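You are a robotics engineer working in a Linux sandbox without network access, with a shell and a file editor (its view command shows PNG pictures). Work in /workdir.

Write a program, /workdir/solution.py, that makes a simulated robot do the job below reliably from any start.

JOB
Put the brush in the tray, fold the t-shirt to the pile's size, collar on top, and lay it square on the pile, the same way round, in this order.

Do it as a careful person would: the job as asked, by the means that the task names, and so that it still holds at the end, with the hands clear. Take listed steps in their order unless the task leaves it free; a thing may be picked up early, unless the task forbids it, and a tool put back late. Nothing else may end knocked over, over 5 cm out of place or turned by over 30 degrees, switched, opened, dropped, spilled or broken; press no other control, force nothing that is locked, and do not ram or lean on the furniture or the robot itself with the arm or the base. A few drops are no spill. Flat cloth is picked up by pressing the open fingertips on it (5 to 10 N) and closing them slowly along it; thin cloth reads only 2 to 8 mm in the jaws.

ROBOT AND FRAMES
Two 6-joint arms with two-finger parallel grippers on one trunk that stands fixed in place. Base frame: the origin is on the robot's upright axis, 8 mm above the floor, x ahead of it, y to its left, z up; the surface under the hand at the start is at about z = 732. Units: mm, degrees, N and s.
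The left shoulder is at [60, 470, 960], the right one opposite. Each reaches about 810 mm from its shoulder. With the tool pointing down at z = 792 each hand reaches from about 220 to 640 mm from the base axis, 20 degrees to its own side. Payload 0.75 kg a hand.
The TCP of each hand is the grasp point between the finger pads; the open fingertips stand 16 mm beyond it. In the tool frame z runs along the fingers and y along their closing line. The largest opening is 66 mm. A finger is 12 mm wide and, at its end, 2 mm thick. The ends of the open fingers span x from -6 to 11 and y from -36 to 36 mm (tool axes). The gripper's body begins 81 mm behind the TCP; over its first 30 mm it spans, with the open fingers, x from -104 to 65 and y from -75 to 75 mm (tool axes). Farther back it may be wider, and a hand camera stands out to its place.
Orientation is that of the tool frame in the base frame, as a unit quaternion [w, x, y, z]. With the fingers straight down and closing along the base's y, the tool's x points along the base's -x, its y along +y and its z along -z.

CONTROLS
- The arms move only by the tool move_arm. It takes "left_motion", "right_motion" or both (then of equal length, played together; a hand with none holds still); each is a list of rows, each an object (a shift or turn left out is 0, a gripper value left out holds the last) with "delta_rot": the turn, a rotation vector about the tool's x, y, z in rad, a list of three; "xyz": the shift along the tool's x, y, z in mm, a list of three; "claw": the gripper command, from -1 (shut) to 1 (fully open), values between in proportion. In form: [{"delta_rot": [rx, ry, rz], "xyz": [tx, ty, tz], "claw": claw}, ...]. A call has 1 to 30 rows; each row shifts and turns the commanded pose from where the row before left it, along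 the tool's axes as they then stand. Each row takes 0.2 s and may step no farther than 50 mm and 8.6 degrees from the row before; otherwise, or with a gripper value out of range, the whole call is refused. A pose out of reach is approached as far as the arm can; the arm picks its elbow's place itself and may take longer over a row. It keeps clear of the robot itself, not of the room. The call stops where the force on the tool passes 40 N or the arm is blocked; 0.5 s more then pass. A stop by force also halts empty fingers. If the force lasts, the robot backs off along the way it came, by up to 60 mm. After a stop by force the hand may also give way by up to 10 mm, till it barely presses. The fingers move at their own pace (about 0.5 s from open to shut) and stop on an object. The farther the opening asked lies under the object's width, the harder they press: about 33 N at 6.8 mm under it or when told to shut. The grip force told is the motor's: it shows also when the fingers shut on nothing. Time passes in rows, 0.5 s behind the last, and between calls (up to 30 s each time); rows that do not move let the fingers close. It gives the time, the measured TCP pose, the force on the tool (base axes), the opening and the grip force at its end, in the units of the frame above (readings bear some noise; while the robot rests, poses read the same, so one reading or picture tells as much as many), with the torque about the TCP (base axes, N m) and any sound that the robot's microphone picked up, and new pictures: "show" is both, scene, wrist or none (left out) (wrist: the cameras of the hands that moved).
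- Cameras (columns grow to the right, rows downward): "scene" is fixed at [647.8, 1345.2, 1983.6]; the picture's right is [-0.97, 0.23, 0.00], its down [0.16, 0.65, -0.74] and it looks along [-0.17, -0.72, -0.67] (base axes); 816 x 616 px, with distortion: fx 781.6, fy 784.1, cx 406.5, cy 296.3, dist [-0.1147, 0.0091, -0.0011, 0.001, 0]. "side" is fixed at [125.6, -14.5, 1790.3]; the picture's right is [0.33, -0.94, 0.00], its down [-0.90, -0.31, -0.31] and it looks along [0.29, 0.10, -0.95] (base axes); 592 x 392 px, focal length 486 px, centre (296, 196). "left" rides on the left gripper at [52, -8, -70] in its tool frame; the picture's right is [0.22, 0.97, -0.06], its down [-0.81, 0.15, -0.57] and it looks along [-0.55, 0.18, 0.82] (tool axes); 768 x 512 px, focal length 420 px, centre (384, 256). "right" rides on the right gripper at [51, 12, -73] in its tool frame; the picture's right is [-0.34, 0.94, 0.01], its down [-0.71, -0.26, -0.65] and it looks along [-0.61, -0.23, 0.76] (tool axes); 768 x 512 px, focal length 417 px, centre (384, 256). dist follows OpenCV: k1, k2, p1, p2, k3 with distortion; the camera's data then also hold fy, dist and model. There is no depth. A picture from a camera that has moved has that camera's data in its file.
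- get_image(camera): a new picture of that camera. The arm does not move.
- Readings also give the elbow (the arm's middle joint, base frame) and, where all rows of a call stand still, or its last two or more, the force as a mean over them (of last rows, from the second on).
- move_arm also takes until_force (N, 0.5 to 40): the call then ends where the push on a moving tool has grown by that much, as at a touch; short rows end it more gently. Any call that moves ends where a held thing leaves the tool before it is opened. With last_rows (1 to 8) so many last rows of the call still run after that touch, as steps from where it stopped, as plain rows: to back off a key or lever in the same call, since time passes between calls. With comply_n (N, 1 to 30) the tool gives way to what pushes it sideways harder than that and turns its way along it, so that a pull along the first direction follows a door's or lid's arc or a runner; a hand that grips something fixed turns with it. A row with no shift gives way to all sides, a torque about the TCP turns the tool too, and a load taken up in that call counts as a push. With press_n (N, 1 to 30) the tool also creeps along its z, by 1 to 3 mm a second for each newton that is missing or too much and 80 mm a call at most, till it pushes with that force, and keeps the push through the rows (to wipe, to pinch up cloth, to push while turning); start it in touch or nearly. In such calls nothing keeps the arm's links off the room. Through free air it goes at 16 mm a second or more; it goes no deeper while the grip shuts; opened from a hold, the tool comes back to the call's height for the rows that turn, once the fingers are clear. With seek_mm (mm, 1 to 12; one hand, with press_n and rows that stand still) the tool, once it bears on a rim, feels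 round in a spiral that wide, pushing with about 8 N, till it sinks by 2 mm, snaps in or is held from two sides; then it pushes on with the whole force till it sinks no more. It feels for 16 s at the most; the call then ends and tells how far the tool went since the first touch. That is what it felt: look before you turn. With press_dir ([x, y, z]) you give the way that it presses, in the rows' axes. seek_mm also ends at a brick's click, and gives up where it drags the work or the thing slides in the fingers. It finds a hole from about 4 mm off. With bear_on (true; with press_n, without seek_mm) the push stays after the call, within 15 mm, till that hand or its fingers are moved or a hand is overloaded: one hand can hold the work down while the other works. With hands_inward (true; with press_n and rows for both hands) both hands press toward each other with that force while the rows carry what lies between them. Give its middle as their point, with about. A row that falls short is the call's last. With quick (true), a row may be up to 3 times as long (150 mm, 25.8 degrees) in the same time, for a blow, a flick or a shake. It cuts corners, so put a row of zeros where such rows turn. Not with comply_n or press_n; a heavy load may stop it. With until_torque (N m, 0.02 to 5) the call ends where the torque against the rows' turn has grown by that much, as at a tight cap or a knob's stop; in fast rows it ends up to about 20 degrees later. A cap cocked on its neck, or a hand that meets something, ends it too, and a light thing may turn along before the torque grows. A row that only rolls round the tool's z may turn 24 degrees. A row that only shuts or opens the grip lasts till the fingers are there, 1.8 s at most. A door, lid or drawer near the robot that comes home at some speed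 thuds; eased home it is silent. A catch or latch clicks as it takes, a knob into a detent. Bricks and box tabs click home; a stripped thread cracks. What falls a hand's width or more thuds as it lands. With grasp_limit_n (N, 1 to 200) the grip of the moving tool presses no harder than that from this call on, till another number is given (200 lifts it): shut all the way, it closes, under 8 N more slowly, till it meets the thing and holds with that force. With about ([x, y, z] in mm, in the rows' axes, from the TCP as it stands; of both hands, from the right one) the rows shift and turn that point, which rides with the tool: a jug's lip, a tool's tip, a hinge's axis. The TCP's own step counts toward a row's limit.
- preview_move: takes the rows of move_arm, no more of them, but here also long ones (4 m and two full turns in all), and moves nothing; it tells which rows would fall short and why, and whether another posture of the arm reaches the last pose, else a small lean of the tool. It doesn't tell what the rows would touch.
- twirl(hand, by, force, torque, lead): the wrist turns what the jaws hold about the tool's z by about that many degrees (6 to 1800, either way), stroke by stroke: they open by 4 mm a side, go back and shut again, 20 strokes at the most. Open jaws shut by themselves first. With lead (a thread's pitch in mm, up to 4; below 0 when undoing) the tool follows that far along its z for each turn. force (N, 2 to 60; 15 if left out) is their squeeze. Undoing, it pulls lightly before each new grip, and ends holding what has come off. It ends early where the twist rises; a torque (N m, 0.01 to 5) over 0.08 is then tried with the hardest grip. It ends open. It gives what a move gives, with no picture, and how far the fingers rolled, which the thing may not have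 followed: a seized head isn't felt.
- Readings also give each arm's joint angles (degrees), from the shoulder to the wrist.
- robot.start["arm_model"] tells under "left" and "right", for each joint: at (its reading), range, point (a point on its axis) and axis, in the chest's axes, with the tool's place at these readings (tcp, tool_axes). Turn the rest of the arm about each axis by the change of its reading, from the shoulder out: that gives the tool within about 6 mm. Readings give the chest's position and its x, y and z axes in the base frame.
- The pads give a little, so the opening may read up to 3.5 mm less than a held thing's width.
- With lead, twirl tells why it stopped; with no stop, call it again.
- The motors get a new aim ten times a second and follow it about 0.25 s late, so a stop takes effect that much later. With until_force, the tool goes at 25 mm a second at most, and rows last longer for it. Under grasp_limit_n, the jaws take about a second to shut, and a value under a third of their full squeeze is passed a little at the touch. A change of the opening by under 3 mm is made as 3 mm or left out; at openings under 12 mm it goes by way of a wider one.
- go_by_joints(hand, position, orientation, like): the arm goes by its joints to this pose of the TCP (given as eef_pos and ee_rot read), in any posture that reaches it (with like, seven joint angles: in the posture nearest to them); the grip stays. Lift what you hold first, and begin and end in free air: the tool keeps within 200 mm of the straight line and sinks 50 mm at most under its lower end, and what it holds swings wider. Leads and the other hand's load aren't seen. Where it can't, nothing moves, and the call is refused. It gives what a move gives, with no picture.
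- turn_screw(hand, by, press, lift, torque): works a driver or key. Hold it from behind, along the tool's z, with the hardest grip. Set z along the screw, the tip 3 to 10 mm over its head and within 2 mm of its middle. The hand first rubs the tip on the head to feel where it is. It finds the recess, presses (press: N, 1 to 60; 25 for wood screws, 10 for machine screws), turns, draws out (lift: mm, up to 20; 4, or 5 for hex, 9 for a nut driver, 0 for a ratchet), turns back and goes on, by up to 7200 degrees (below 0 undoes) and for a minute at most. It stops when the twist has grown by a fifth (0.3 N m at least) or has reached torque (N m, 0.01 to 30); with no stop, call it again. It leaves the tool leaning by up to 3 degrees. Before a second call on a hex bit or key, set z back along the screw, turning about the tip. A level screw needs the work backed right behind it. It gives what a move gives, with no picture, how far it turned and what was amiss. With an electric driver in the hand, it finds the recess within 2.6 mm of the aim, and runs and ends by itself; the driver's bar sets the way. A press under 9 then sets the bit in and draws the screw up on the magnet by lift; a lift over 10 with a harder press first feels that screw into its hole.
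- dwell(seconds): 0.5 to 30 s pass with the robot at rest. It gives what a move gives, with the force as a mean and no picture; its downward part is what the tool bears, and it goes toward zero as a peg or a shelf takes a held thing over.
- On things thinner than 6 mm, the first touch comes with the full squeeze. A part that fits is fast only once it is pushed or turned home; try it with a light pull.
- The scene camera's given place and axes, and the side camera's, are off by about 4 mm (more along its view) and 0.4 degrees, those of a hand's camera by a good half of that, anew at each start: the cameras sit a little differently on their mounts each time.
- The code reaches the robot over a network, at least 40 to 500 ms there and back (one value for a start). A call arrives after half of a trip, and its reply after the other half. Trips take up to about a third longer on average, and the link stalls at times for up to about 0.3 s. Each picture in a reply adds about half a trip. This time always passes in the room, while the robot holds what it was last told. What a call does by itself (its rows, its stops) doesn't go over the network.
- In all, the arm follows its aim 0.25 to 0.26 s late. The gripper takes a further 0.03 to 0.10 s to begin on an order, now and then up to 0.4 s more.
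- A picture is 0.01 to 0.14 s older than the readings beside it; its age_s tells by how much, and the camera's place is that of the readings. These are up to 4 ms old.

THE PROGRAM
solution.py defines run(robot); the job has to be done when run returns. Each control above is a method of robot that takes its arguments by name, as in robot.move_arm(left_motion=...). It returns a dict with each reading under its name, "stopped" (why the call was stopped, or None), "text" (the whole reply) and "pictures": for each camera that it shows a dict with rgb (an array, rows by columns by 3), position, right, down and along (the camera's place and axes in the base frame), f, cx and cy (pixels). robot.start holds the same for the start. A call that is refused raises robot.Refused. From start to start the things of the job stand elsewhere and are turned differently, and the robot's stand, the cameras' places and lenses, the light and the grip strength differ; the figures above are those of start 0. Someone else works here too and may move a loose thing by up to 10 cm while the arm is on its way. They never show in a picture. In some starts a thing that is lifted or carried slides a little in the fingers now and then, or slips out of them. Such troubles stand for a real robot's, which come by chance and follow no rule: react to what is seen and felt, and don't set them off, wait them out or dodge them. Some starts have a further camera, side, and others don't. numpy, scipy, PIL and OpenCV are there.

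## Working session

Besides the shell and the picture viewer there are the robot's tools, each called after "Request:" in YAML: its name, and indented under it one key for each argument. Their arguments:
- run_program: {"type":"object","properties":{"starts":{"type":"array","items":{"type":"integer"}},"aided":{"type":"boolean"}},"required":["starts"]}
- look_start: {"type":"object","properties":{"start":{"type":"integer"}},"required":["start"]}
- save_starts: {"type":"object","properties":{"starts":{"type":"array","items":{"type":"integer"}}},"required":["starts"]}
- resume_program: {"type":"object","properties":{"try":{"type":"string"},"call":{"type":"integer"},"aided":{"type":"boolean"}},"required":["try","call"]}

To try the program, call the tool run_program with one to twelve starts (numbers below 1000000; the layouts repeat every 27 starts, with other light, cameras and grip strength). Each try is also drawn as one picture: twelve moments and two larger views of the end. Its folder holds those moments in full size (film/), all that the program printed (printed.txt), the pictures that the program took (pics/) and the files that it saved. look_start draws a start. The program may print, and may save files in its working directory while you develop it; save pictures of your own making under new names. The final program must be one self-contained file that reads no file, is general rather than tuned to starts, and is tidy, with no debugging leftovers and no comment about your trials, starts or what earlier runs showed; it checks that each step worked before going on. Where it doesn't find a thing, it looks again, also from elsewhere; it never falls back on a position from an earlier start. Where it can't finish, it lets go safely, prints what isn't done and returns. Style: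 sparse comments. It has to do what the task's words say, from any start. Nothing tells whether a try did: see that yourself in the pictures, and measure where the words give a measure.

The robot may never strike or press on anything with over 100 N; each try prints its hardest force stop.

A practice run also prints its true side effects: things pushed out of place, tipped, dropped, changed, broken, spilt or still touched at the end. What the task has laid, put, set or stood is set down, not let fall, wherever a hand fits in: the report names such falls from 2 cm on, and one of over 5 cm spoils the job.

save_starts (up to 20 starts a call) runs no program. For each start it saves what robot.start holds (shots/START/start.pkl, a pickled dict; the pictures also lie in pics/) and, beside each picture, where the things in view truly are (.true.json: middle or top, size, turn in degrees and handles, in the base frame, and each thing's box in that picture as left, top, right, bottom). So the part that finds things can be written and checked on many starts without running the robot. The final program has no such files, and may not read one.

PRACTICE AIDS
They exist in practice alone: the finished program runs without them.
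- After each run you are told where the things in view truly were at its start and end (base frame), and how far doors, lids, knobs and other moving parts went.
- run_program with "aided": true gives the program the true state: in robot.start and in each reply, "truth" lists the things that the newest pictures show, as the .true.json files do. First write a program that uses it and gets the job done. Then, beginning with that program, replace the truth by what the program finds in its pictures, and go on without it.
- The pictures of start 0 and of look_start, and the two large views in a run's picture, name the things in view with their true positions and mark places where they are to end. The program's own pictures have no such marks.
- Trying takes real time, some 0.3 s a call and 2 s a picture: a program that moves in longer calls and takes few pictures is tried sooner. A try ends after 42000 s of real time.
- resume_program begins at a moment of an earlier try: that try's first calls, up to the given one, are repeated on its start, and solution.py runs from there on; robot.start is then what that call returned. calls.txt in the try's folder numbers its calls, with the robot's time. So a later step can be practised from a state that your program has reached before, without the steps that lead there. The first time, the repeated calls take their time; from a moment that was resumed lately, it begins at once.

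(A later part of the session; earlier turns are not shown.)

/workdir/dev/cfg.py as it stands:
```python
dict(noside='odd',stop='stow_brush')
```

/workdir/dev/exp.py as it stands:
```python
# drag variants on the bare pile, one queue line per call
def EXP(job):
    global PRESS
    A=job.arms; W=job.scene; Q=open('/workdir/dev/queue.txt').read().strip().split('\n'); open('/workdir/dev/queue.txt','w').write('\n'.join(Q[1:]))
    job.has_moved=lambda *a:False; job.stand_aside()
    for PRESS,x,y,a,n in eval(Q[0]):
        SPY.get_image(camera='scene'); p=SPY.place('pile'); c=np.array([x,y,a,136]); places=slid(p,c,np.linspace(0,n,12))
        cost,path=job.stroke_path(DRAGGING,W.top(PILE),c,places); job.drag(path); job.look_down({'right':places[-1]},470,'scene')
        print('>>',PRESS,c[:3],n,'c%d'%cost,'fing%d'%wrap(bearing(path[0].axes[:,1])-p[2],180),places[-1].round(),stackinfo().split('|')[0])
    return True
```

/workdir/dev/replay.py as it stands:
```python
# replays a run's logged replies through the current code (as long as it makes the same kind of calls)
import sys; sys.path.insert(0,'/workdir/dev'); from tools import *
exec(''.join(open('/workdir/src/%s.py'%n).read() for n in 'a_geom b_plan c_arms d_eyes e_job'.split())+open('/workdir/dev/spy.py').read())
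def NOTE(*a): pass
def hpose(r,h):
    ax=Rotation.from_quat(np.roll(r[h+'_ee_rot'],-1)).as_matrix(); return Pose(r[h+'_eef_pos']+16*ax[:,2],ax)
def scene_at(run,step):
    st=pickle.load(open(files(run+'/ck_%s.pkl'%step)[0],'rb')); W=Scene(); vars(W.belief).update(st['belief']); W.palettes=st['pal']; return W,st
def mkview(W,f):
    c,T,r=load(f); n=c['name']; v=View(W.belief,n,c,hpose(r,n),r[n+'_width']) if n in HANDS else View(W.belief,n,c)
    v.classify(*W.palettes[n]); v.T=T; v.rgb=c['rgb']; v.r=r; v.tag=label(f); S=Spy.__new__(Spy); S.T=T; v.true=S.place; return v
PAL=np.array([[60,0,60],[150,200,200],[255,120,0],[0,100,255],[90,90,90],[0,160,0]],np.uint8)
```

```bash
cd /workdir && sed -n 280,325p src/e_job.py; cat src/c_arms.py
```

```text
        def rated(xs, ys, angles, height, rows, least_inset):
            places = [np.array(p, float) for p in itertools.product(xs, ys, angles)]
            return [(route(stations_over(p, height, rows), EDGE_GRIPS, hazards)[0] + (30 / room(to_world(p, rim)).min()) ** 2, p)
                    for p in places if room(to_world(p, rim)).min() > 20 and inset(p[:2]) > least_inset]

        docks = rated(range(340, 501, 20), range(-238, -139, 24), (-12, -5), self.scene.top(PILE), LAY[1::2], 90)
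        spots = rated(range(450, 601, 30), range(70, 211, 28), range(-30, 31, 15), z, TAKE[1:] + LAY[3:4], 140)
        pairs, home = {}, self.scene.place(PILE)
        for (spot_cost, spot), (dock_cost, dock) in itertools.product(spots, docks):
            if gap_between(to_world(spot, footprint), to_world(dock, footprint)) > 35:
                cost = spot_cost + 2 * dock_cost - dock[2] / 15 + max(0, dock[0] + 40 - home[0]) / 20
                pairs.setdefault(tuple(spot), []).append((cost, spot, dock))
        best = sorted((min(p, key=lambda o: o[0]) for p in pairs.values()), key=lambda o: o[0])[:30]
        if not best:
            raise Trouble("there is no room to fold the t-shirt")
        cost, self.spot, self.dock = min(((cost + self.first_route(spot, grips)[0], spot, dock)
                                          for cost, spot, dock in best), key=lambda o: o[0])
        return cost

    def holds_cloth(self, least=2):
        return all(least < self.arms.width(h) < 25 for h in HANDS)

    def learn_height(self, thickness):
        """Both hands bear on the table through this much cloth."""
        def resting(hand):
            pose = self.arms.reading(hand)
            corners = pose.tip + np.array([[x, y * self.arms.width(hand) / 2, 0] for x in (-6, 11) for y in (-1, 1)]) @ pose.axes.T

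            def misfit(errors, table):
                swing, shift = misread(linkage(hand, *pose), errors)
                return ((corners @ swing[2]).min() + shift[2] - table - thickness) / 1.5
            return (hand + " arm", "table"), misfit
        self.scene.belief.learn([[resting(h) for h in HANDS if self.arms.push(h) > 7]])

    def pinch(self, poses, force, least):
        """Presses both open hands on the shirt, shuts them slowly and lifts a little; tells whether both hold it."""
        arms, on_cloth = self.arms, {h: raised(p[1], 12) for h, p in poses.items()}
        above = {h: raised(p, 22) for h, p in on_cloth.items()}
        arms.move(above, width=OPEN)
        arms.settle(above)
        arms.touch_down(on_cloth, force)
        self.learn_height(1)
        widths = [54, 42, 30, 18, 6, 0, 0]
        arms.play({h: [raised(arms.command[h], 0.7 * (-1) ** k) for k in range(len(widths))] for h in HANDS}, widths)
        NOTE(self, "pinch", on_cloth)


# ---------------------------------------------------------------- moving the arms

def glide(a, b, share):
    swing = Rotation.from_matrix(a.axes.T @ b.axes).as_rotvec()
    return Pose(a.tip + share * (b.tip - a.tip), a.axes @ Rotation.from_rotvec(share * swing).as_matrix())


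def moved(pose, shift):
    return Pose(pose.tip + shift, pose.axes)


def raised(pose, by):
    return moved(pose, by * UP)


def withdrawn(pose, by):
    return moved(pose, -by * pose.axes[:, 2])


def gaping(pose, by):
    """The pose that keeps a leaning hand's lower fingertip in place when the hand opens by so much."""
    return moved(pose, by / 2 * pose.axes[:, 1] * np.sign(pose.axes[2, 1]))


def within_reach(hand, pose):
    """Leans the tool a little about its tip, if the arm's length or the robot's deck would stop it otherwise."""
    for _ in range(15):
        d = pose.tip - WRIST_TO_TIP * pose.axes[:, 2] - SHOULDER[hand]
        if reach_left(d) < 2:
            swing = Rotation.from_rotvec(np.cross(d, UP) / norm(d[:2]), degrees=True).as_matrix()
        elif off_deck(pose.tip + HAND_CORNERS @ pose.axes.T) < 6:
            swing = turn("y", 2)
        else:
            break
        pose = Pose(pose.tip, swing @ pose.axes)
    return pose


def within_twist(hand, path):
    """Rolls the tool back wherever the path would run the last joint to its end."""
    tips, axes = map(np.array, zip(*path))
    twists = np.degrees(np.unwrap(np.radians(last_joint(hand, linkage(hand, tips, axes), axes))))
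    excess = SIDE[hand] * (twists - twists.clip(-171, 171))
    return path[:1] + [Pose(p.tip, p.axes @ turn("z", e)) for p, e in zip(path[1:], excess[1:])]


def paced(routes, step, swing):
    """Resamples routes of equal length, so that no hand shifts by over step mm or turns by over swing rad at a time."""
    lengths = np.max([[max(norm(b.tip - a.tip) / step, Rotation.from_matrix(a.axes.T @ b.axes).magnitude() / swing)
                       for a, b in zip(r, r[1:])] for r in routes.values()], 0) + 1e-6
    marks = np.append(0, np.cumsum(lengths))
    spots = np.linspace(0, marks[-1], int(np.ceil(marks[-1])) + 1)[1:]
    spots = np.interp(spots, marks, np.arange(len(marks))) - 1e-9
    return {h: r[:1] + [glide(r[int(s)], r[int(s) + 1], s % 1) for s in spots] for h, r in routes.items()}


def lean_and_yaw(axes):
    pivot = np.cross(axes[:, 2], UP)
    lean = pivot / max(norm(pivot), 1e-9) * np.arccos(np.clip(-axes[2, 2], -1, 1))
    return lean, bearing(-Rotation.from_rotvec(-lean).apply(axes[:, 0]))


def flight(hand, a, b, floor, obstacles):
    """Waypoints from a to b that stay above floor and turn the wrist the way its limits allow."""
    (lean_a, yaw_a), (lean_b, yaw_b) = lean_and_yaw(a.axes), lean_and_yaw(b.axes)
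    start, end = (point(p.tip, max(p.tip[2], floor)) for p in (a, b))
    s = np.linspace(0, 1, 25)[:, None]
    arch, short = 4 * s * (1 - s), wrap(yaw_b - yaw_a)
    options = []
    for sweep, upright, bow in itertools.product((short, short - 360 * np.sign(short)), (0, 1), (0, 70, -70)):
        tips = start + s * (end - start) + arch * (bow, 0, 0)
        leans = Rotation.from_rotvec((lean_a + s * (lean_b - lean_a)) * (1 - upright * arch))
        axes = leans.as_matrix() @ turn("z", yaw_a + s * sweep) @ down()
        cost = strain(hand, tips, axes, obstacles).mean() + abs(sweep) / 100 + 0.2 * upright + abs(bow) / 300
        options.append((cost, [Pose(*p) for p in zip(tips, axes)]))
    return min(options, key=lambda o: o[0])[1] + [b]


class Arms:
    """Moves the hands to true poses, allowing for the joint offsets that the cameras have shown."""

    def __init__(self, robot, belief):
        self.robot, self.belief, self.state = robot, belief, robot.start
        self.command = {h: self.reading(h) for h in HANDS}

    def reading(self, hand):
        axes = Rotation.from_quat(np.roll(self.state[hand + "_ee_rot"], -1)).as_matrix()
        return Pose(np.array(self.state[hand + "_eef_pos"]) + TCP_TO_TIP * axes[:, 2], axes)

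    def as_true(self, hand, read):
        swing, shift = misread(linkage(hand, *read), self.belief[hand + " arm"])
        return Pose(swing @ read.tip + shift, swing @ read.axes)

    def as_read(self, hand, true):
        swing, shift = misread(linkage(hand, *true), -self.belief[hand + " arm"])
        return within_reach(hand, Pose(swing @ true.tip + shift, swing @ true.axes))

    def pose(self, hand):
        return self.as_true(hand, self.reading(hand))

    def aim(self, hand):
        return self.as_true(hand, self.command[hand])

    def width(self, hand):
        return self.state[hand + "_width"]

    def push(self, hand):
        return self.state[hand + "_ft_force"][2]

    def play(self, paths, widths=None, **options):
        """One row for each pose, as read, of the paths. Tells whether all of them ran."""
        count = len(next(iter(paths.values())))
        for first in range(0, count, 30):
            motions = {h + "_motion": [] for h in paths}
            for h, i in itertools.product(paths, range(first, min(first + 30, count))):
                a, b = self.command[h], paths[h][i]
                shift = b.tip - a.tip - TCP_TO_TIP * (b.axes - a.axes)[:, 2]
                row = {"xyz": (shift @ a.axes).round(4).tolist(),
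                       "delta_rot": Rotation.from_matrix(a.axes.T @ b.axes).as_rotvec().round(7).tolist()}
                if widths:
                    row["claw"] = float(min(2 * widths[min(i, len(widths) - 1)] / OPEN - 1, 1))
                motions[h + "_motion"].append(row)
                self.command[h] = b
            self.state = self.robot.move_arm(**motions, **options)
            if self.state["stopped"] or "out of reach" in self.state["text"]:
                for h in paths:
                    self.restart(h)
                return False
        return True

    def restart(self, hand):
        """After a press or a broken-off move the commanded pose is not known; this sets it to where the hand is."""
        self.command[hand] = self.reading(hand)
        position, orientation, like = (list(self.state[hand + key]) for key in ("_eef_pos", "_ee_rot", "_joint angles"))
        with contextlib.suppress(self.robot.Refused):
            self.state = self.robot.go_by_joints(hand=hand, position=position, orientation=orientation, like=like)

    def follow(self, routes, step=45, width=None):
        """Takes the hands through their waypoints together, by at most step mm a row."""
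        routes = {h: [self.command[h]] + [self.as_read(h, p) for p in waypoints] for h, waypoints in routes.items()}
        routes = {h: within_twist(h, path) for h, path in paced(routes, 15, 0.06).items()}
        return self.play({h: path[1:] for h, path in paced(routes, step, 0.14).items()}, None if width is None else [width])

    def move(self, goals, **options):
        return self.follow({h: [goal] for h, goal in goals.items()}, **options)

    def carry(self, routes, step):
        """Follows the routes; if they are broken off, goes on from the nearest waypoint."""
        while all(routes.values()) and not self.follow(routes, step):
            passed = np.argmin(sum(norm([p.tip for p in r] - self.pose(h).tip) for h, r in routes.items()))
            routes = {h: r[passed + 1:] for h, r in routes.items()}

    def trace(self, hand, parts, step):
        """Follows a path part by part, aiming off by as much as the hand has strayed; upward only if it scrapes."""
        offset, relief = np.zeros(3), 0
        for part in parts:
            if not self.follow({hand: [moved(p, offset + relief * UP) for p in part]}, step):
                return
            NOTE(self, "pushed", {hand: part[-1]}, (), offset.round())
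            offset = (offset + 0.8 * (part[-1].tip - self.pose(hand).tip)).clip(-14, (14, 14, 1))
            relief += np.clip((self.push(hand) - 12) / 3, 0, 4)

    def rub(self, hand, path, force):
        """Bears down with a steady force along a path, and lifts off."""
        rows = within_twist(hand, paced({hand: [self.command[hand]] + [self.as_read(hand, p) for p in path]}, 12, 0.12)[hand])
        if self.play({hand: rows[:1] * 6 + rows}, press_n=force, press_dir=(-rows[0].axes[2]).tolist()):
            self.settle({hand: path[-1]}, 6, along=(1, 1, 0))
        NOTE(self, "drawn", {hand: path[-1]})
        self.move({hand: raised(self.aim(hand), 70)}, step=25)
        self.restart(hand)

    def grip(self, hand, width):
        self.play({hand: [self.command[hand]]}, [width])

    def settle(self, goals, within=3, along=(1, 1, 1)):
        """Makes up for most of what the soft joints leave the hands short of their goals."""
        short = {h: (goal.tip - self.pose(h).tip) * along for h, goal in goals.items()}
        aims = {h: Pose(self.aim(h).tip + 0.7 * d.clip(-25, 25), goals[h].axes) for h, d in short.items() if norm(d) > within}
        if aims:
            self.move(aims, step=20)

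    def fly(self, goals, floor, obstacles, width=None):
        for step in (45, 20):
            if self.follow({h: flight(h, self.aim(h), goal, floor, obstacles) for h, goal in goals.items()}, step, width):
                return True
        return all(norm(self.pose(h).tip - goal.tip) < 25 for h, goal in goals.items())

    def touch_down(self, goals, force, most=30):
        """Lowers the hands slowly to where they should touch, and on until each bears down with about this force."""
        sunk = dict.fromkeys(goals, 0.5 * force)
        moving = goals
        while moving and self.move({h: raised(goals[h], -sunk[h]) for h in moving}, step=8):
            moving = [h for h in goals if self.push(h) < force - 2 and sunk[h] < most]
            sunk.update({h: sunk[h] + np.clip(0.7 * (force - self.push(h)), 4, 7) for h in moving})
        return sunk
```

```bash
cd /workdir && cat src/d_eyes.py
```

```text
# ---------------------------------------------------------------- seeing

HIDDEN, TABLE, CLOTH, WOOD, GREY, OTHER = range(6)
CELL = 5.0
FLOOR_PLAN = np.stack(np.meshgrid(np.arange(50, 1000, CELL), np.arange(-950, 700, CELL), indexing="ij"), -1)
FINGER = np.array([[x, y, 3] for x in (-8, 13) for y in (-3, 6)] + [[x, y, -60] for x in (-28, 28) for y in (-2, 45)])

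# Nominal outlines (mm, a collar toward +x) and the heights of foot and rim. The fit may stretch an outline
# along and across, raise its rim, taper it, and shift and turn its foot, each by about as much as give says.
Shape = namedtuple("Shape", "name label ground outline heights give")
SHIRT = Shape("t-shirt", CLOTH, (TABLE,), mirrored([(146, 0), (151, 50), (162, 69), (139, 112), (139, 214), (94, 214),
                                                    (20, 324), (-95, 251), (-82, 215), (-141, 215)]),
              (1, 6), (0.02, 0.02, 1, 0, 0, 0, 0))
PILE = Shape("pile", CLOTH, (TABLE,), mirrored([(131, 0), (136, 48), (146, 62), (131, 78), (120, 112), (-141, 108)]),
             (3, 37), (0.03, 0.03, 3, 0.02, 10, 10, 3))
FOLDED = Shape("folded t-shirt", CLOTH, (TABLE,), mirrored([(146, 0), (151, 50), (162, 69), (139, 114), (-141, 114)]),
               (2, 12), (0.04, 0.1, 4, 0.05, 0, 0, 0))
STACK = Shape("stack", CLOTH, (TABLE,), mirrored([(138, 0), (142, 50), (150, 65), (130, 116), (-143, 114)]),
              (3, 62), (0.04, 0.05, 6, 0.04, 10, 10, 3))
BRUSH = Shape("brush", WOOD, (TABLE, CLOTH, GREY), rectangle(125, 42, 3), (22, 34), (0.06, 0.06, 2, 0, 0, 0, 0))
TRAY = Shape("tray", GREY, (TABLE, CLOTH), rectangle(171, 85, 5), (2, 23), (0.06, 0.06, 2, 0, 0, 0, 0))


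def grown(mask, size):
    return cv2.dilate(mask.astype(np.uint8), cv2.getStructuringElement(cv2.MORPH_ELLIPSE, (size, size))) > 0


def opened(mask, size):
    return grown(~grown(~mask, size), size)


def slope(image):
    return np.dstack([cv2.Sobel(image, -1, *order) for order in ((1, 0), (0, 1))])


def patches(mask, seeds):
    """The connected parts of a mask that are largely made of seeds."""
    parts = cv2.connectedComponents(mask.astype(np.uint8))[1]
    return mask & (np.bincount(parts.ravel(), seeds.ravel()) > 0.4 * np.bincount(parts.ravel()))[parts]


def covered(outline):
    cells = np.round((outline - FLOOR_PLAN[0, 0]) / CELL).astype(np.int32)
    return cv2.fillPoly(np.zeros(FLOOR_PLAN.shape[:2], np.uint8), [cells[:, ::-1].copy()], 1) > 0


def room_map(blocked):
    """A function giving the distance of points from the blocked cells of the floor plan."""
    room = CELL * cv2.distanceTransform((~blocked).astype(np.uint8), cv2.DIST_L2, 5).clip(0, 200)

    def at(xy):
        cells = np.round((xy - FLOOR_PLAN[0, 0]) / CELL).astype(int).clip(0, np.array(room.shape) - 1)
        return room[cells[..., 0], cells[..., 1]]
    return at


def commonest(samples):
    counts, bounds = np.histogram(samples[:, 0], 100, (-1, 1))
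    peak = bounds[np.convolve(counts, [1, 2, 3, 2, 1], "same").argmax()] + 0.01
    return np.median(samples[abs(samples[:, 0] - peak) < 0.06], 0)


class Belief:
    """A Gaussian estimate of named groups of unknowns."""

    def __init__(self):
        self.mean, self.cov, self.slots = np.zeros(0), np.zeros((0, 0)), {}

    def __getitem__(self, name):
        return self.mean[self.slots[name]]

    def assume(self, name, mean, doubt):
        """Starts the leading unknowns of a group afresh."""
        if name not in self.slots:
            self.slots[name] = len(self.mean) + np.arange(len(mean))
            self.mean, self.cov = np.pad(self.mean, (0, len(mean))), np.pad(self.cov, (0, len(mean)))
        slots = self.slots[name][:len(mean)]
        self.cov[slots], self.cov[:, slots] = 0, 0
        self.mean[slots], self.cov[slots, slots] = mean, np.square(doubt)

    def learn(self, rounds):
        """Gauss-Newton steps; each round lists terms (groups, function of them giving misfits in sigmas)."""
        prior, cov = self.mean, self.cov
        for terms in rounds:
            weight, pull = np.zeros_like(cov), np.zeros_like(prior)
            for names, misfit in terms:
                slots = np.concatenate([self.slots[n] for n in names])
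                cuts = np.cumsum([len(self.slots[n]) for n in names])[:-1]
                free = cov[slots, slots] > 0
                errors = misfit(*np.split(self.mean[slots], cuts))
                slopes = np.array([misfit(*np.split(self.mean[slots] + nudge, cuts)) - errors
                                   for nudge in 1e-4 * np.eye(len(slots))[free]]) / 1e-4
                weight[np.ix_(slots[free], slots[free])] += slopes @ slopes.T
                pull[slots[free]] -= slopes @ errors
            self.cov = np.linalg.solve(np.eye(len(cov)) + cov @ weight, cov)
            self.mean = prior + self.cov @ (pull + weight @ (self.mean - prior))


class View:
    """A picture, with its pixels sorted by colour, and the camera that took it."""

    def __init__(self, belief, name, picture, pose=None, width=OPEN):
        self.belief, self.name = belief, name
        self.groups = (name,) if pose is None else (name, name + " arm")
        self.joints = None if pose is None else linkage(name, *pose)
        self.position = np.array(picture["position"], float)
        self.axes = np.stack([picture[k] for k in ("right", "down", "along")], 1)
        self.focal = np.array([picture["f"], picture.get("fy") or picture["f"]])
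        self.centre = np.array([picture["cx"], picture["cy"]]) - 0.5
        self.dist = np.zeros(5) if picture.get("dist") is None else np.array(picture["dist"], float)
        red, green, blue = np.log(cv2.split(cv2.GaussianBlur(picture["rgb"].astype(np.float32), (0, 0), 1.0) + 3))
        self.colours = np.dstack([blue - red, green - (red + blue) / 2, (red + green + blue) / 3])
        self.fingers = np.zeros(red.shape, np.uint8)
        for side in () if pose is None else (-1, 1):
            finger = pose.tip + (FINGER + (0, width / 2, 0)) * (1, side, 1) @ pose.axes.T
            pixels = self.pixels((finger - self.position) @ self.axes)
            cv2.fillConvexPoly(self.fingers, cv2.convexHull(pixels.astype(np.int32)), 1)
        self.labels = None

    def camera(self, mount, arm=None):
        position = self.position + self.axes @ mount[3:]
        axes = self.axes @ Rotation.from_rotvec(mount[:3], degrees=True).as_matrix()
        swing, shift = (np.eye(3), 0) if arm is None else misread(self.joints, arm)
        return swing @ position + shift, swing @ axes

    def believed(self):
        return self.camera(*(self.belief[g] for g in self.groups))

    def pixels(self, d):
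        x, y = np.moveaxis(d[..., :2] / np.maximum(d[..., 2:], 1), -1, 0)
        k1, k2, p1, p2, k3 = self.dist
        r = np.minimum(x * x + y * y, 1)
        scale = 1 + r * (k1 + r * (k2 + r * k3)) + np.clip(2 * (p1 * y + p2 * x), -0.1, 0.1)
        return np.stack([x * scale + p2 * r, y * scale + p1 * r], -1) * self.focal + self.centre

    def from_above(self, image, z):
        """The image laid out on the floor plan, as if all in it were at height z."""
        position, axes = self.believed()
        pixels = self.pixels((FLOOR_PLAN - position[:2]) @ axes[:2] + (z - position[2]) * axes[2])
        return cv2.remap(image, pixels.clip(-9, 9999).astype(np.float32), None, cv2.INTER_NEAREST)

    def bright_colours(self, z):
        in_front = (abs(FLOOR_PLAN - (480, -60)) < (250, 520)).all(-1)
        colours = self.from_above(self.colours, z)[in_front]
        return colours[(colours[:, 2] > np.percentile(self.colours[..., 2], 90) - 0.8) & (abs(colours[:, 1]) < 0.22)]

    def classify(self, table, cloth):
        blue = (self.colours[..., 0] - table[0]) / (cloth[0] - table[0])
        green = self.colours[..., 1] - table[1] - blue.clip(0, 1) * (cloth[1] - table[1])
        light = self.colours[..., 2] - table[2]
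        plain, woody = abs(green) < 0.13, (light > -1.0) & (abs(green) < 0.3)
        wood = woody & (blue < -0.32)
        for paled_by_sheen in (-0.22, 0.2):
            wood |= patches(woody & (blue < paled_by_sheen), wood)
        rules = [(WOOD, wood),
                 (TABLE, plain & (blue < 0.26) & (light > -0.7)),
                 (CLOTH, plain & (blue > 0.76) & (light > -0.7)),
                 (HIDDEN, self.fingers > 0),
                 (TABLE, plain & (blue < 0.15) & (light > -1.3)),
                 (CLOTH, plain & (blue > 0.82) & (light > -1.3)),
                 (GREY, plain & (blue > 0.3) & (light < 0))]
        self.labels = np.select([r[1] for r in rules], [r[0] for r in rules], OTHER).astype(np.uint8)

    def sight_lines(self, edge, inward):
        pixels = np.argwhere(edge)[:, ::-1]
        if not len(pixels):
            return np.zeros((2, 0, 3))
        flat = (np.stack([pixels, pixels + inward[edge]]) - self.centre) / self.focal
        flat = cv2.undistortPoints(flat.reshape(-1, 1, 2), np.eye(3), self.dist).reshape(2, -1, 2)
        return np.dstack([flat, np.ones(flat.shape[:2])])

    def edges(self, shape):
        """Pairs of lines of sight: on the border of a shape's colour, and a pixel farther in."""
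        inner, outer = (cv2.distanceTransform((~opened(mask, 3)).astype(np.uint8), cv2.DIST_L2, 3)
                        for mask in (self.labels == shape.label, np.isin(self.labels, shape.ground)))
        inside = inner < outer
        edge = grown(inside, 3) & grown(~inside, 3) & (inner < 4) & (outer < 4) & grown(opened(inside, 9), 5)
        blurred = cv2.GaussianBlur(inside.astype(np.float32), (0, 0), 2.5)
        return self.sight_lines(edge, slope(blurred))

    def steps(self):
        """The same where lit cloth stands out against shaded cloth below it."""
        inward = slope(self.colours[..., 2])
        edge = cv2.Canny(*cv2.split(np.int16(1000 * inward)), 130, 220, L2gradient=True) > 0
        return self.sight_lines(edge & ~grown(self.labels != CLOTH, 7), inward)


def hits(camera, rays, z):
    position, rays = camera[0], rays @ camera[1].T
    return position[:2] + rays[..., :2] * ((z - position[2]) / np.minimum(rays[..., 2], -0.05))[..., None]


def on_shape(shape, values, table, camera, rays, level):
    """Where lines of sight pass a thing, in its outline's coordinates; level runs from its foot (0) to its rim (1)."""
    z = table + shape.heights[0] + level * (shape.heights[1] + values[5] - shape.heights[0])
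    local = to_local(values, hits(camera, rays, z))
    local = np.where(np.less(level, 0.5)[..., None], to_local(values[7:], local), local) / values[3:5]
    return local * (1 - values[6] * local[..., :1] / 140 * (0, 1))


class Scene:
    """What is known of the table, the things on it, and the errors of the arms and cameras."""

    def __init__(self):
        self.belief, self.palettes = Belief(), {}
        self.belief.assume("table", [TABLE_HEIGHT], [10])
        for name in ("scene", "side"):
            self.belief.assume(name, np.zeros(6), [0.3, 0.3, 0.3, 3, 3, 6])
        for h in HANDS:
            self.belief.assume(h, np.zeros(6), [0.2, 0.2, 0.2, 1.5, 1.5, 3])
            self.belief.assume(h + " arm", np.zeros(9), [3, 2, 2, 5, 2, 4, 4, 4, 3])
            tips = [SHOULDER[h] + point(r * heading(-SIDE[h] * a), -200) for r in (380, 560) for a in (10, 50)]
            self.belief.learn([[self.nearly_true(h, Pose(tip, down())) for tip in tips]])

    @staticmethod
    def nearly_true(hand, pose):
        def misfit(errors):
            swing, shift = misread(linkage(hand, *pose), errors)
            return (swing @ pose.tip + shift - pose.tip) / 6
        return (hand + " arm",), misfit

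    @property
    def table(self):
        return self.belief["table"][0]

    def place(self, shape):
        return self.belief[shape.name][:3]

    def outline(self, shape):
        return to_world(self.place(shape), shape.outline * self.belief[shape.name][3:5])

    def size(self, shape):
        return np.ptp(shape.outline, axis=0) * self.belief[shape.name][3:5]

    def top(self, shape):
        return self.table + shape.heights[1] + self.belief[shape.name][5] + 3

    def learn_colours(self, views):
        """Each camera's colours of the table and the cloth: the commonest warm one and the commonest blue one."""
        for name in {v.name for v in views}:
            colours = np.vstack([v.bright_colours(self.table) for v in views if v.name == name])
            warm = colours[colours[:, 0] < 0.03]
            table = commonest(warm) if len(warm) > 100 else np.array([-0.25, 0.03, 4.9])
            blue = colours[colours[:, 0] > table[0] + 0.42]
            self.palettes[name] = table, commonest(blue) if len(blue) > 100 else table + (0.6, -0.05, 0)
        for view in views:
            view.classify(*self.palettes[view.name])

    def search(self, shape, views, near=None, within=150, angles=range(-90, 90, 10), besides=(), holding=()):
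        """The best score (1 is perfect) and place for a shape in the views seen from above."""
        labels = np.array([v.from_above(v.labels, self.table + 0.8 * shape.heights[1]) for v in views])
        own = np.isin(labels, [s.label for s in (shape, *holding)])
        # Grey says little against a thing, since it may be an arm in front of it.
        yes, no = own.sum(0), (np.where(labels == GREY, 0.1, 1) * (np.isin(labels, shape.ground) & ~own)).sum(0)
        evidence = np.float32((yes - no) / np.maximum(yes + no, 0.15))
        for other in besides:
            evidence[covered(self.outline(other))] = 0
        allowed = True if near is None else norm(FLOOR_PLAN - near[:2]) < within
        radius = int(norm(shape.outline).max() / CELL) + 6
        window = CELL * np.mgrid[-radius:radius + 1, -radius:radius + 1].reshape(2, -1).T
        depth = nearest_on(shape.outline, window)[0].reshape(2 * radius + 1, -1)
        found = []
        for angle in angles:
            turned = cv2.warpAffine(depth, cv2.getRotationMatrix2D((radius, radius), angle, 1), depth.shape, borderValue=-99)
            inside, around = (cv2.filter2D(evidence, -1, part / part.sum(), borderType=cv2.BORDER_CONSTANT)
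                              for part in (turned > 5, abs(turned + 16) < 10))
            scores = np.minimum(inside, (inside - around) / 2) * allowed
            found.append((scores.max(), *FLOOR_PLAN.reshape(-1, 2)[scores.argmax()], angle))
        return max(found)[0], np.array(max(found)[1:])

    def edge_term(self, shape, view, rays, levels, gate):
        """Matches a view's edges to a thing's outline, about one for every 8 mm, and gives their misfit."""
        values, camera = self.belief[shape.name], view.believed()
        passing = on_shape(shape, values, self.table, camera, rays[:, :, None], levels)
        _, keep = np.unique(np.round(passing[0, :, -1] / 10) @ (1, 1000), return_index=True)
        keep = keep[norm(passing[0, keep, -1]) < norm(shape.outline).max() + 2 * gate + 40]
        rays, (spots, inner) = rays[0, keep], passing[:, keep].reshape(2, -1, 2)
        depth, spot, normal = nearest_on(shape.outline, spots)
        level = depth.reshape(-1, len(levels)).argmax(1)
        pick = len(levels) * np.arange(len(level)) + level
        inward = (inner - spots)[pick]
        steepness = -(rays @ camera[1][2]) / norm(rays)
        good = (abs(depth[pick]) < 2 * gate) & (steepness > 0.3) & (dot(inward, normal[pick]) > 0.7 * norm(inward))
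        rays, level, pick = rays[good], levels[level[good]], pick[good]
        grain = (camera[0][2] - self.table) / steepness[good] ** 2 / view.focal[0]
        sigma = np.hypot(3 + 40 * shape.give[3], 2 * grain) * np.hypot(1, 2 * depth[pick] / gate) * max(1, gate / 12)

        def misfit(values, table, *errors):
            return dot(on_shape(shape, values, table, view.camera(*errors), rays, level) - spot[pick], normal[pick]) / sigma
        return (shape.name, "table", *view.groups), misfit, depth[pick]

    def refine(self, shape, views, gates=(14, 8, 5, 4)):
        """Fits all unknowns to the shape's edges in these views; gives about how many of them agree."""
        edges = [(view, view.edges(shape), np.linspace(0, 1, 4)) for view in views]
        edges += [(view, view.steps(), np.ones(1)) for view in views if shape is PILE]
        self.belief.learn([self.edge_term(shape, *edge, gate)[:2] for edge in edges] for gate in gates)
        return sum(np.exp(-(self.edge_term(shape, *edge, 4)[2] / 2.5) ** 2).sum() for edge in edges)

    def suppose(self, shape, place):
        if shape.name not in self.belief.slots:
            self.belief.assume(shape.name, [0, 0, 0, 1, 1, 0, 0, 0, 0, 0], [0, 0, 0, *shape.give])
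        self.belief.assume(shape.name, place, [20, 20, 10])
        foot = self.belief.slots[shape.name][7:]
        self.belief.cov[foot, foot] += np.square(shape.give[4:]) / 4

    def find(self, shape, views, gates=(14, 8, 5, 4), turns=(0,), least=0.58, **where):
        """Searches for a shape and fits it; of several turns, keeps the one that its edges bear out."""
        score, place = self.search(shape, views, **where)
        self.score = score
        if score < least:
            # Sheen can mislead one camera, so a single view that shows the thing plainly is enough.
            score, place = max((self.search(shape, [v], **where) for v in views[-4:]), key=lambda found: found[0])
            if score < 0.76:
                return False
        self.suppose(shape, place)
        belief, fits = self.belief, []
        mean, cov = belief.mean, belief.cov
        for angle in turns:
            belief.mean, belief.cov = mean.copy(), cov.copy()
            self.suppose(shape, place + (0, 0, angle))
            fits.append((self.refine(shape, views, gates), belief.mean, belief.cov))
        self.fits = [round(f[0]) for f in fits]
        _, belief.mean, belief.cov = max(fits, key=lambda fit: fit[0])
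        return True

    def chart(self, views):
        """The cells that most views show as free table, and those behind them, right of the tray, that are not."""
        ballots = {}
        for view in views:
            labels = view.from_above(view.labels, self.table)
            plain = view.from_above(view.colours[..., 2], self.table) < self.palettes[view.name][0][2] + 0.22
            ballot = opened((labels == TABLE) & plain, 5), np.isin(labels, (TABLE, GREY, OTHER))
            ballots.setdefault(tuple(view.position.round()), []).append(ballot)
        free, seen = np.sum([np.any(ballot, 0) for ballot in ballots.values()], 0)
        clear = free > 0.42 * seen
        for shape in (SHIRT, PILE, BRUSH, TRAY):
            clear |= grown(covered(self.outline(shape)), 9)
        parts = cv2.connectedComponents(clear.astype(np.uint8))[1]
        clear = ~opened(parts != np.bincount(parts[clear]).argmax(), 5)
        return clear, ~clear & (np.cumsum(clear, 0) > 8) & (FLOOR_PLAN[..., 1] < self.place(TRAY)[1] + 40)
```

```bash
cd /workdir; cat dev/spy.py dev/main.py dev/brushes.py; ls dev
```

```text
# ---------------------------------------------------------------- development only
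import os, pickle, time
np.set_printoptions(linewidth=200, suppress=True, precision=1)


class Spy:
    """Wraps the robot: logs stops, keeps the truth, stores pictures."""
    def __init__(s, robot):
        s.r = robot; s.start = robot.start; s.Refused = robot.Refused; s.T = {}; s.t0 = time.time(); s.n = 0; s.calls = 0
        s.last = robot.start; s.tag = 'start'; s.note(robot.start); globals()['SPY'] = s

    def note(s, r):
        for t in r.get('truth', []):
            n = t['name']
            if n == 'tray' and 'top' in t: continue
            if n == 'blue work t-shirt': n = 'shirt'
            if n.startswith('folded'): continue
            s.T[n] = t
        zt = s.T.get('tray', {}).get('foot_top_z', [738])[0]
        for t in r.get('truth', []):
            if t['name'].startswith('folded'): s.T['pile' if t['centre'][2] > zt + 21 else 'pile0'] = t
        for c, p in (r.get('pictures') or {}).items():
            q = dict(p); q['jpg'] = cv2.imencode('.png', q.pop('rgb'), [cv2.IMWRITE_PNG_COMPRESSION, 1])[1]
            pickle.dump((q, dict(s.T), {k: v for k, v in s.last.items() if k not in ('pictures', 'truth', 'arm_model')}), open('snap_%03d_%s_%s.pkl' % (s.n, s.tag, c), 'wb')); s.n += 1

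    def __getattr__(s, name):
        def call(**kw):
            r = getattr(s.r, name)(**kw); s.calls += 1
            if 'left_eef_pos' in r:
                s.last = r
                odd = [l[:170] for l in r['text'].split('\n') if not l.startswith(('left_', 'right_', 't:', 'chest', 'stops so far', 'hardest press')) and 'allow a turn' not in l and 'pics/' not in l and 'truth' not in l]
                if odd: print('   !', s.calls, s.tag, odd)
                pickle.dump((name, kw, {k: v for k, v in r.items() if k != 'pictures'}), open('log.pkl', 'ab'))
            s.note(r)
            return r
        return call

    def log(s, tag, hs=HANDS, aim=None):
        r = s.last; s.tag = tag; o = []
        for h in hs:
            ax = Rotation.from_quat(np.roll(r[h + '_ee_rot'], -1)).as_matrix(); tip = r[h + '_eef_pos'] + 16 * ax[:, 2]
            o.append('%s %s%s F%s w%.1f g%.0f' % (h[0], tip.round().astype(int), ' e%s' % (tip - aim[h].tip).round().astype(int) if aim else '', np.round(r[h + '_ft_force']).astype(int), r[h + '_width'], r[h + '_finger_force']))
        print('%-7s #%d t=%.0f/%d' % (tag, s.calls, r['t'], time.time() - s.t0), *o, flush=True)

    def place(s, n):
        t = s.T[n]
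        if n != 'shirt': return np.array([*t['centre'][:2], wrap(t['yaw'] + 90)])
        c = np.array(t['corners'])[:, :2]; m = c.mean(0)
        es = [c[i] - c[i - 1] + c[i - 3] - c[i - 2] for i in range(4)]
        return np.array([*m, bearing(max(es, key=lambda e: e @ (t['neck'][:2] - m) / norm(e)))])


def errs(job):
    W = job.scene; T = SPY.T; o = []
    if 'tray' in T: o.append('zt%+.0f' % (W.table - T['tray']['foot_top_z'][0]))
    for sh, n in ((FOLDED if FOLDED.name in W.belief.slots else SHIRT, 'shirt'), (job.pile, 'pile'), (BRUSH, 'brush'), (TRAY, 'tray')):
        if n in T and sh.name in W.belief.slots and (n == 'pile' or n == 'shirt' and SPY.tag == 'folded' or job.spot is None):
            e = W.place(sh) - SPY.place(n) - [0, 0, 90 * (n == 'tray')]; e[2] = wrap(e[2], 180 if n in ('brush', 'tray') else 360)
            o.append('%s%s%s' % (n[0], e.round().astype(int), W.size(sh).round().astype(int) if n in ('shirt', 'pile') else ''))
    return ' '.join(o)


def stackinfo():
    T = SPY.T; p = SPY.place('pile'); o = 'pile %s' % p.round()
    if 'pile0' in T: q = SPY.place('pile0'); o += ' low %s %d' % (to_local(p, q[:2]).round(), wrap(q[2] - p[2]))
    s = T['shirt']; f = p if norm(p[:2] - s['centre'][:2]) < 100 else SPY.place('shirt')
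    if SPY.tag == 'tracked' and f is not p: return o
    return o + ' | shirt %s corners %s neck %s top %d' % (SPY.place('shirt').round(), to_local(f, np.array(s['corners'])[:, :2]).round().astype(int).tolist(), to_local(f, s['neck'][:2]).round(), s['top_z'] - T['tray']['foot_top_z'][0])


def NOTE(job, tag, goals=None, cams=(), *more):
    SPY.tag = tag
    for c in cams: SPY.get_image(camera=c)
    A = getattr(job, 'arms', job); o = ['%s e%s F%s w%.1f g%.0f' % (h[0], (A.pose(h).tip - g.tip).round().astype(int), np.round(A.state[h + '_ft_force']).astype(int), A.width(h), A.state[h + '_finger_force']) for h, g in (goals or {}).items()]
    if tag in ('folded', 'tracked', 'stacked') and 'pile' in SPY.T: o += [errs(job), stackinfo()]
    print('%-7s #%d t=%.0f/%d' % (tag, SPY.calls, A.state['t'], time.time() - SPY.t0), *[' '.join(str(x).split()).replace('[ ', '[').replace(', ', ',').replace('. ', ' ').replace('.]', ']') for x in (*o, *more)], flush=True)


import re
def print(*a, flush=0):
    with open('notes.txt', 'a') as f: f.write(re.sub(r'(\.\d)\d+', r'\1', ' '.join(map(str, a)).replace('np.float64', '')) + '\n')


STEPS = ["survey", "stow_brush", "fold_shirt", "measure_folded", "fetch_pile", "stack_shirt", "check_stack", "return_pile", "leave_off"]


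def run(robot):
    S = Spy(robot); job = Job(S); steps = STEPS
    cfg = eval(open('/workdir/dev/cfg.py').read())
    if robot.start['t'] > 1:
        st = pickle.load(open('/workdir/runs/%s_start%s/ck_%s.pkl' % (cfg['resume'][0], re.search(r'start(\d+)', os.getcwd())[1], cfg['resume'][1]), 'rb')); steps = STEPS[STEPS.index(cfg['resume'][1]) + 1:]
        vars(job.scene.belief).update(st['belief']); job.scene.palettes = st['pal']; job.arms.command = {h: Pose(*p) for h, p in st['cmd'].items()}
        vars(job).update(st['job']); S.calls = st['calls']; S.T = st['T']; S.start = dict(robot.start, pictures={'side': 0})
    if cfg.get('noside') == 1 or cfg.get('noside') == 'odd' and int(os.getcwd()[-1]) % 2: S.start = dict(S.start, pictures={k: v for k, v in S.start['pictures'].items() if k != 'side'})
    if cfg.get('exp'):
        exec(open('/workdir/dev/exp.py').read(), globals())
        if EXP(job): return
    for step in steps:
        if step in cfg.get('skip', ()): continue
        S.tag = step
        try: getattr(job, step)()
        except Trouble as e:
            print('TROUBLE', step, e)
            if step not in ('check_stack', 'return_pile'): return
        job.arms.state = S.dwell(seconds=.5)
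        pickle.dump(dict(belief=vars(job.scene.belief), pal=job.scene.palettes, cmd={h: tuple(p) for h, p in job.arms.command.items()}, calls=S.calls, T=S.T,
                         job={k: v for k, v in vars(job).items() if k not in ('robot', 'scene', 'arms', 'pile') and not callable(v)}), open('ck_%s.pkl' % step, 'wb'))
        print('== %s #%d t=%.0f/%d' % (step, S.calls, job.arms.state['t'], time.time() - S.t0), errs(job) if step in STEPS[:2] else '', flush=True)
        if step == cfg.get('stop'): return
# fingertips in the true brush's frame during right-hand picks
exec(open('/workdir/dev/replay.py').read())
for d in files(*sys.argv[1:]):
    run=d.split('/')[-1]; W,st=scene_at(run,'stow_brush'); ar=Arms.__new__(Arms); ar.belief=W.belief; S=Spy.__new__(Spy); S.T=dict(load(files(run+'/snap_003*')[0])[1]); zt=S.T['tray']['foot_top_z'][0]; n=0
    for name,kw,r in log(run):
        for t in r.get('truth',[]):
            if t['name']=='brush': S.T['brush']=t
        b=S.place('brush'); p=ar.as_true('right',hpose(r,'right')); w=r['right_width']
        if b[0]>520 and name=='move_arm' and norm(p.tip[:2]-b[:2])<120 and p.tip[2]<zt+70 and n<14:
            n+=1; f=lambda q:[*to_local(b,q[:2]).round().astype(int).tolist(),int(q[2]-zt)]
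            print(run[9:],'t%.0f'%r['t'],b.round(),'z',(p.axes[:,2]@turn('z',b[2])).round(2).tolist(),f(p.tip+w/2*p.axes[:,1]),f(p.tip-w/2*p.axes[:,1]),'w',w,np.round(r['right_ft_force']))
all.sh
body.py
brushes.py
cal.py
camerr.py
cfg.py
chart.py
col.py
crop.py
cropp.py
e1.py
e10.py
e2.py
e3.py
e4.py
e5.py
e6.py
e7.py
e8.py
e9.py
ed.py
ends.py
exp.py
exp0.py
exp1.py
exp2.py
exp_draw.py
exp_lay.py
grasp2.py
hang.py
hangs.py
jumps.py
kin.py
last.sh
lastn.sh
laypath.py
lays.py
lays1.py
lib.py
loop.py
loops.sh
main.py
mock.py
mont.py
offline.py
pics.sh
pitch.py
plans.py
presses.py
queue.txt
queue_lay.txt
rect.py
replay.py
ret.py
seg.py
showlog.py
spy.py
strokes.py
study.py
study2.py
study3.py
sum.sh
tmpl.py
tools.py
trk.py
truth.py
view.py
vis0.py
```

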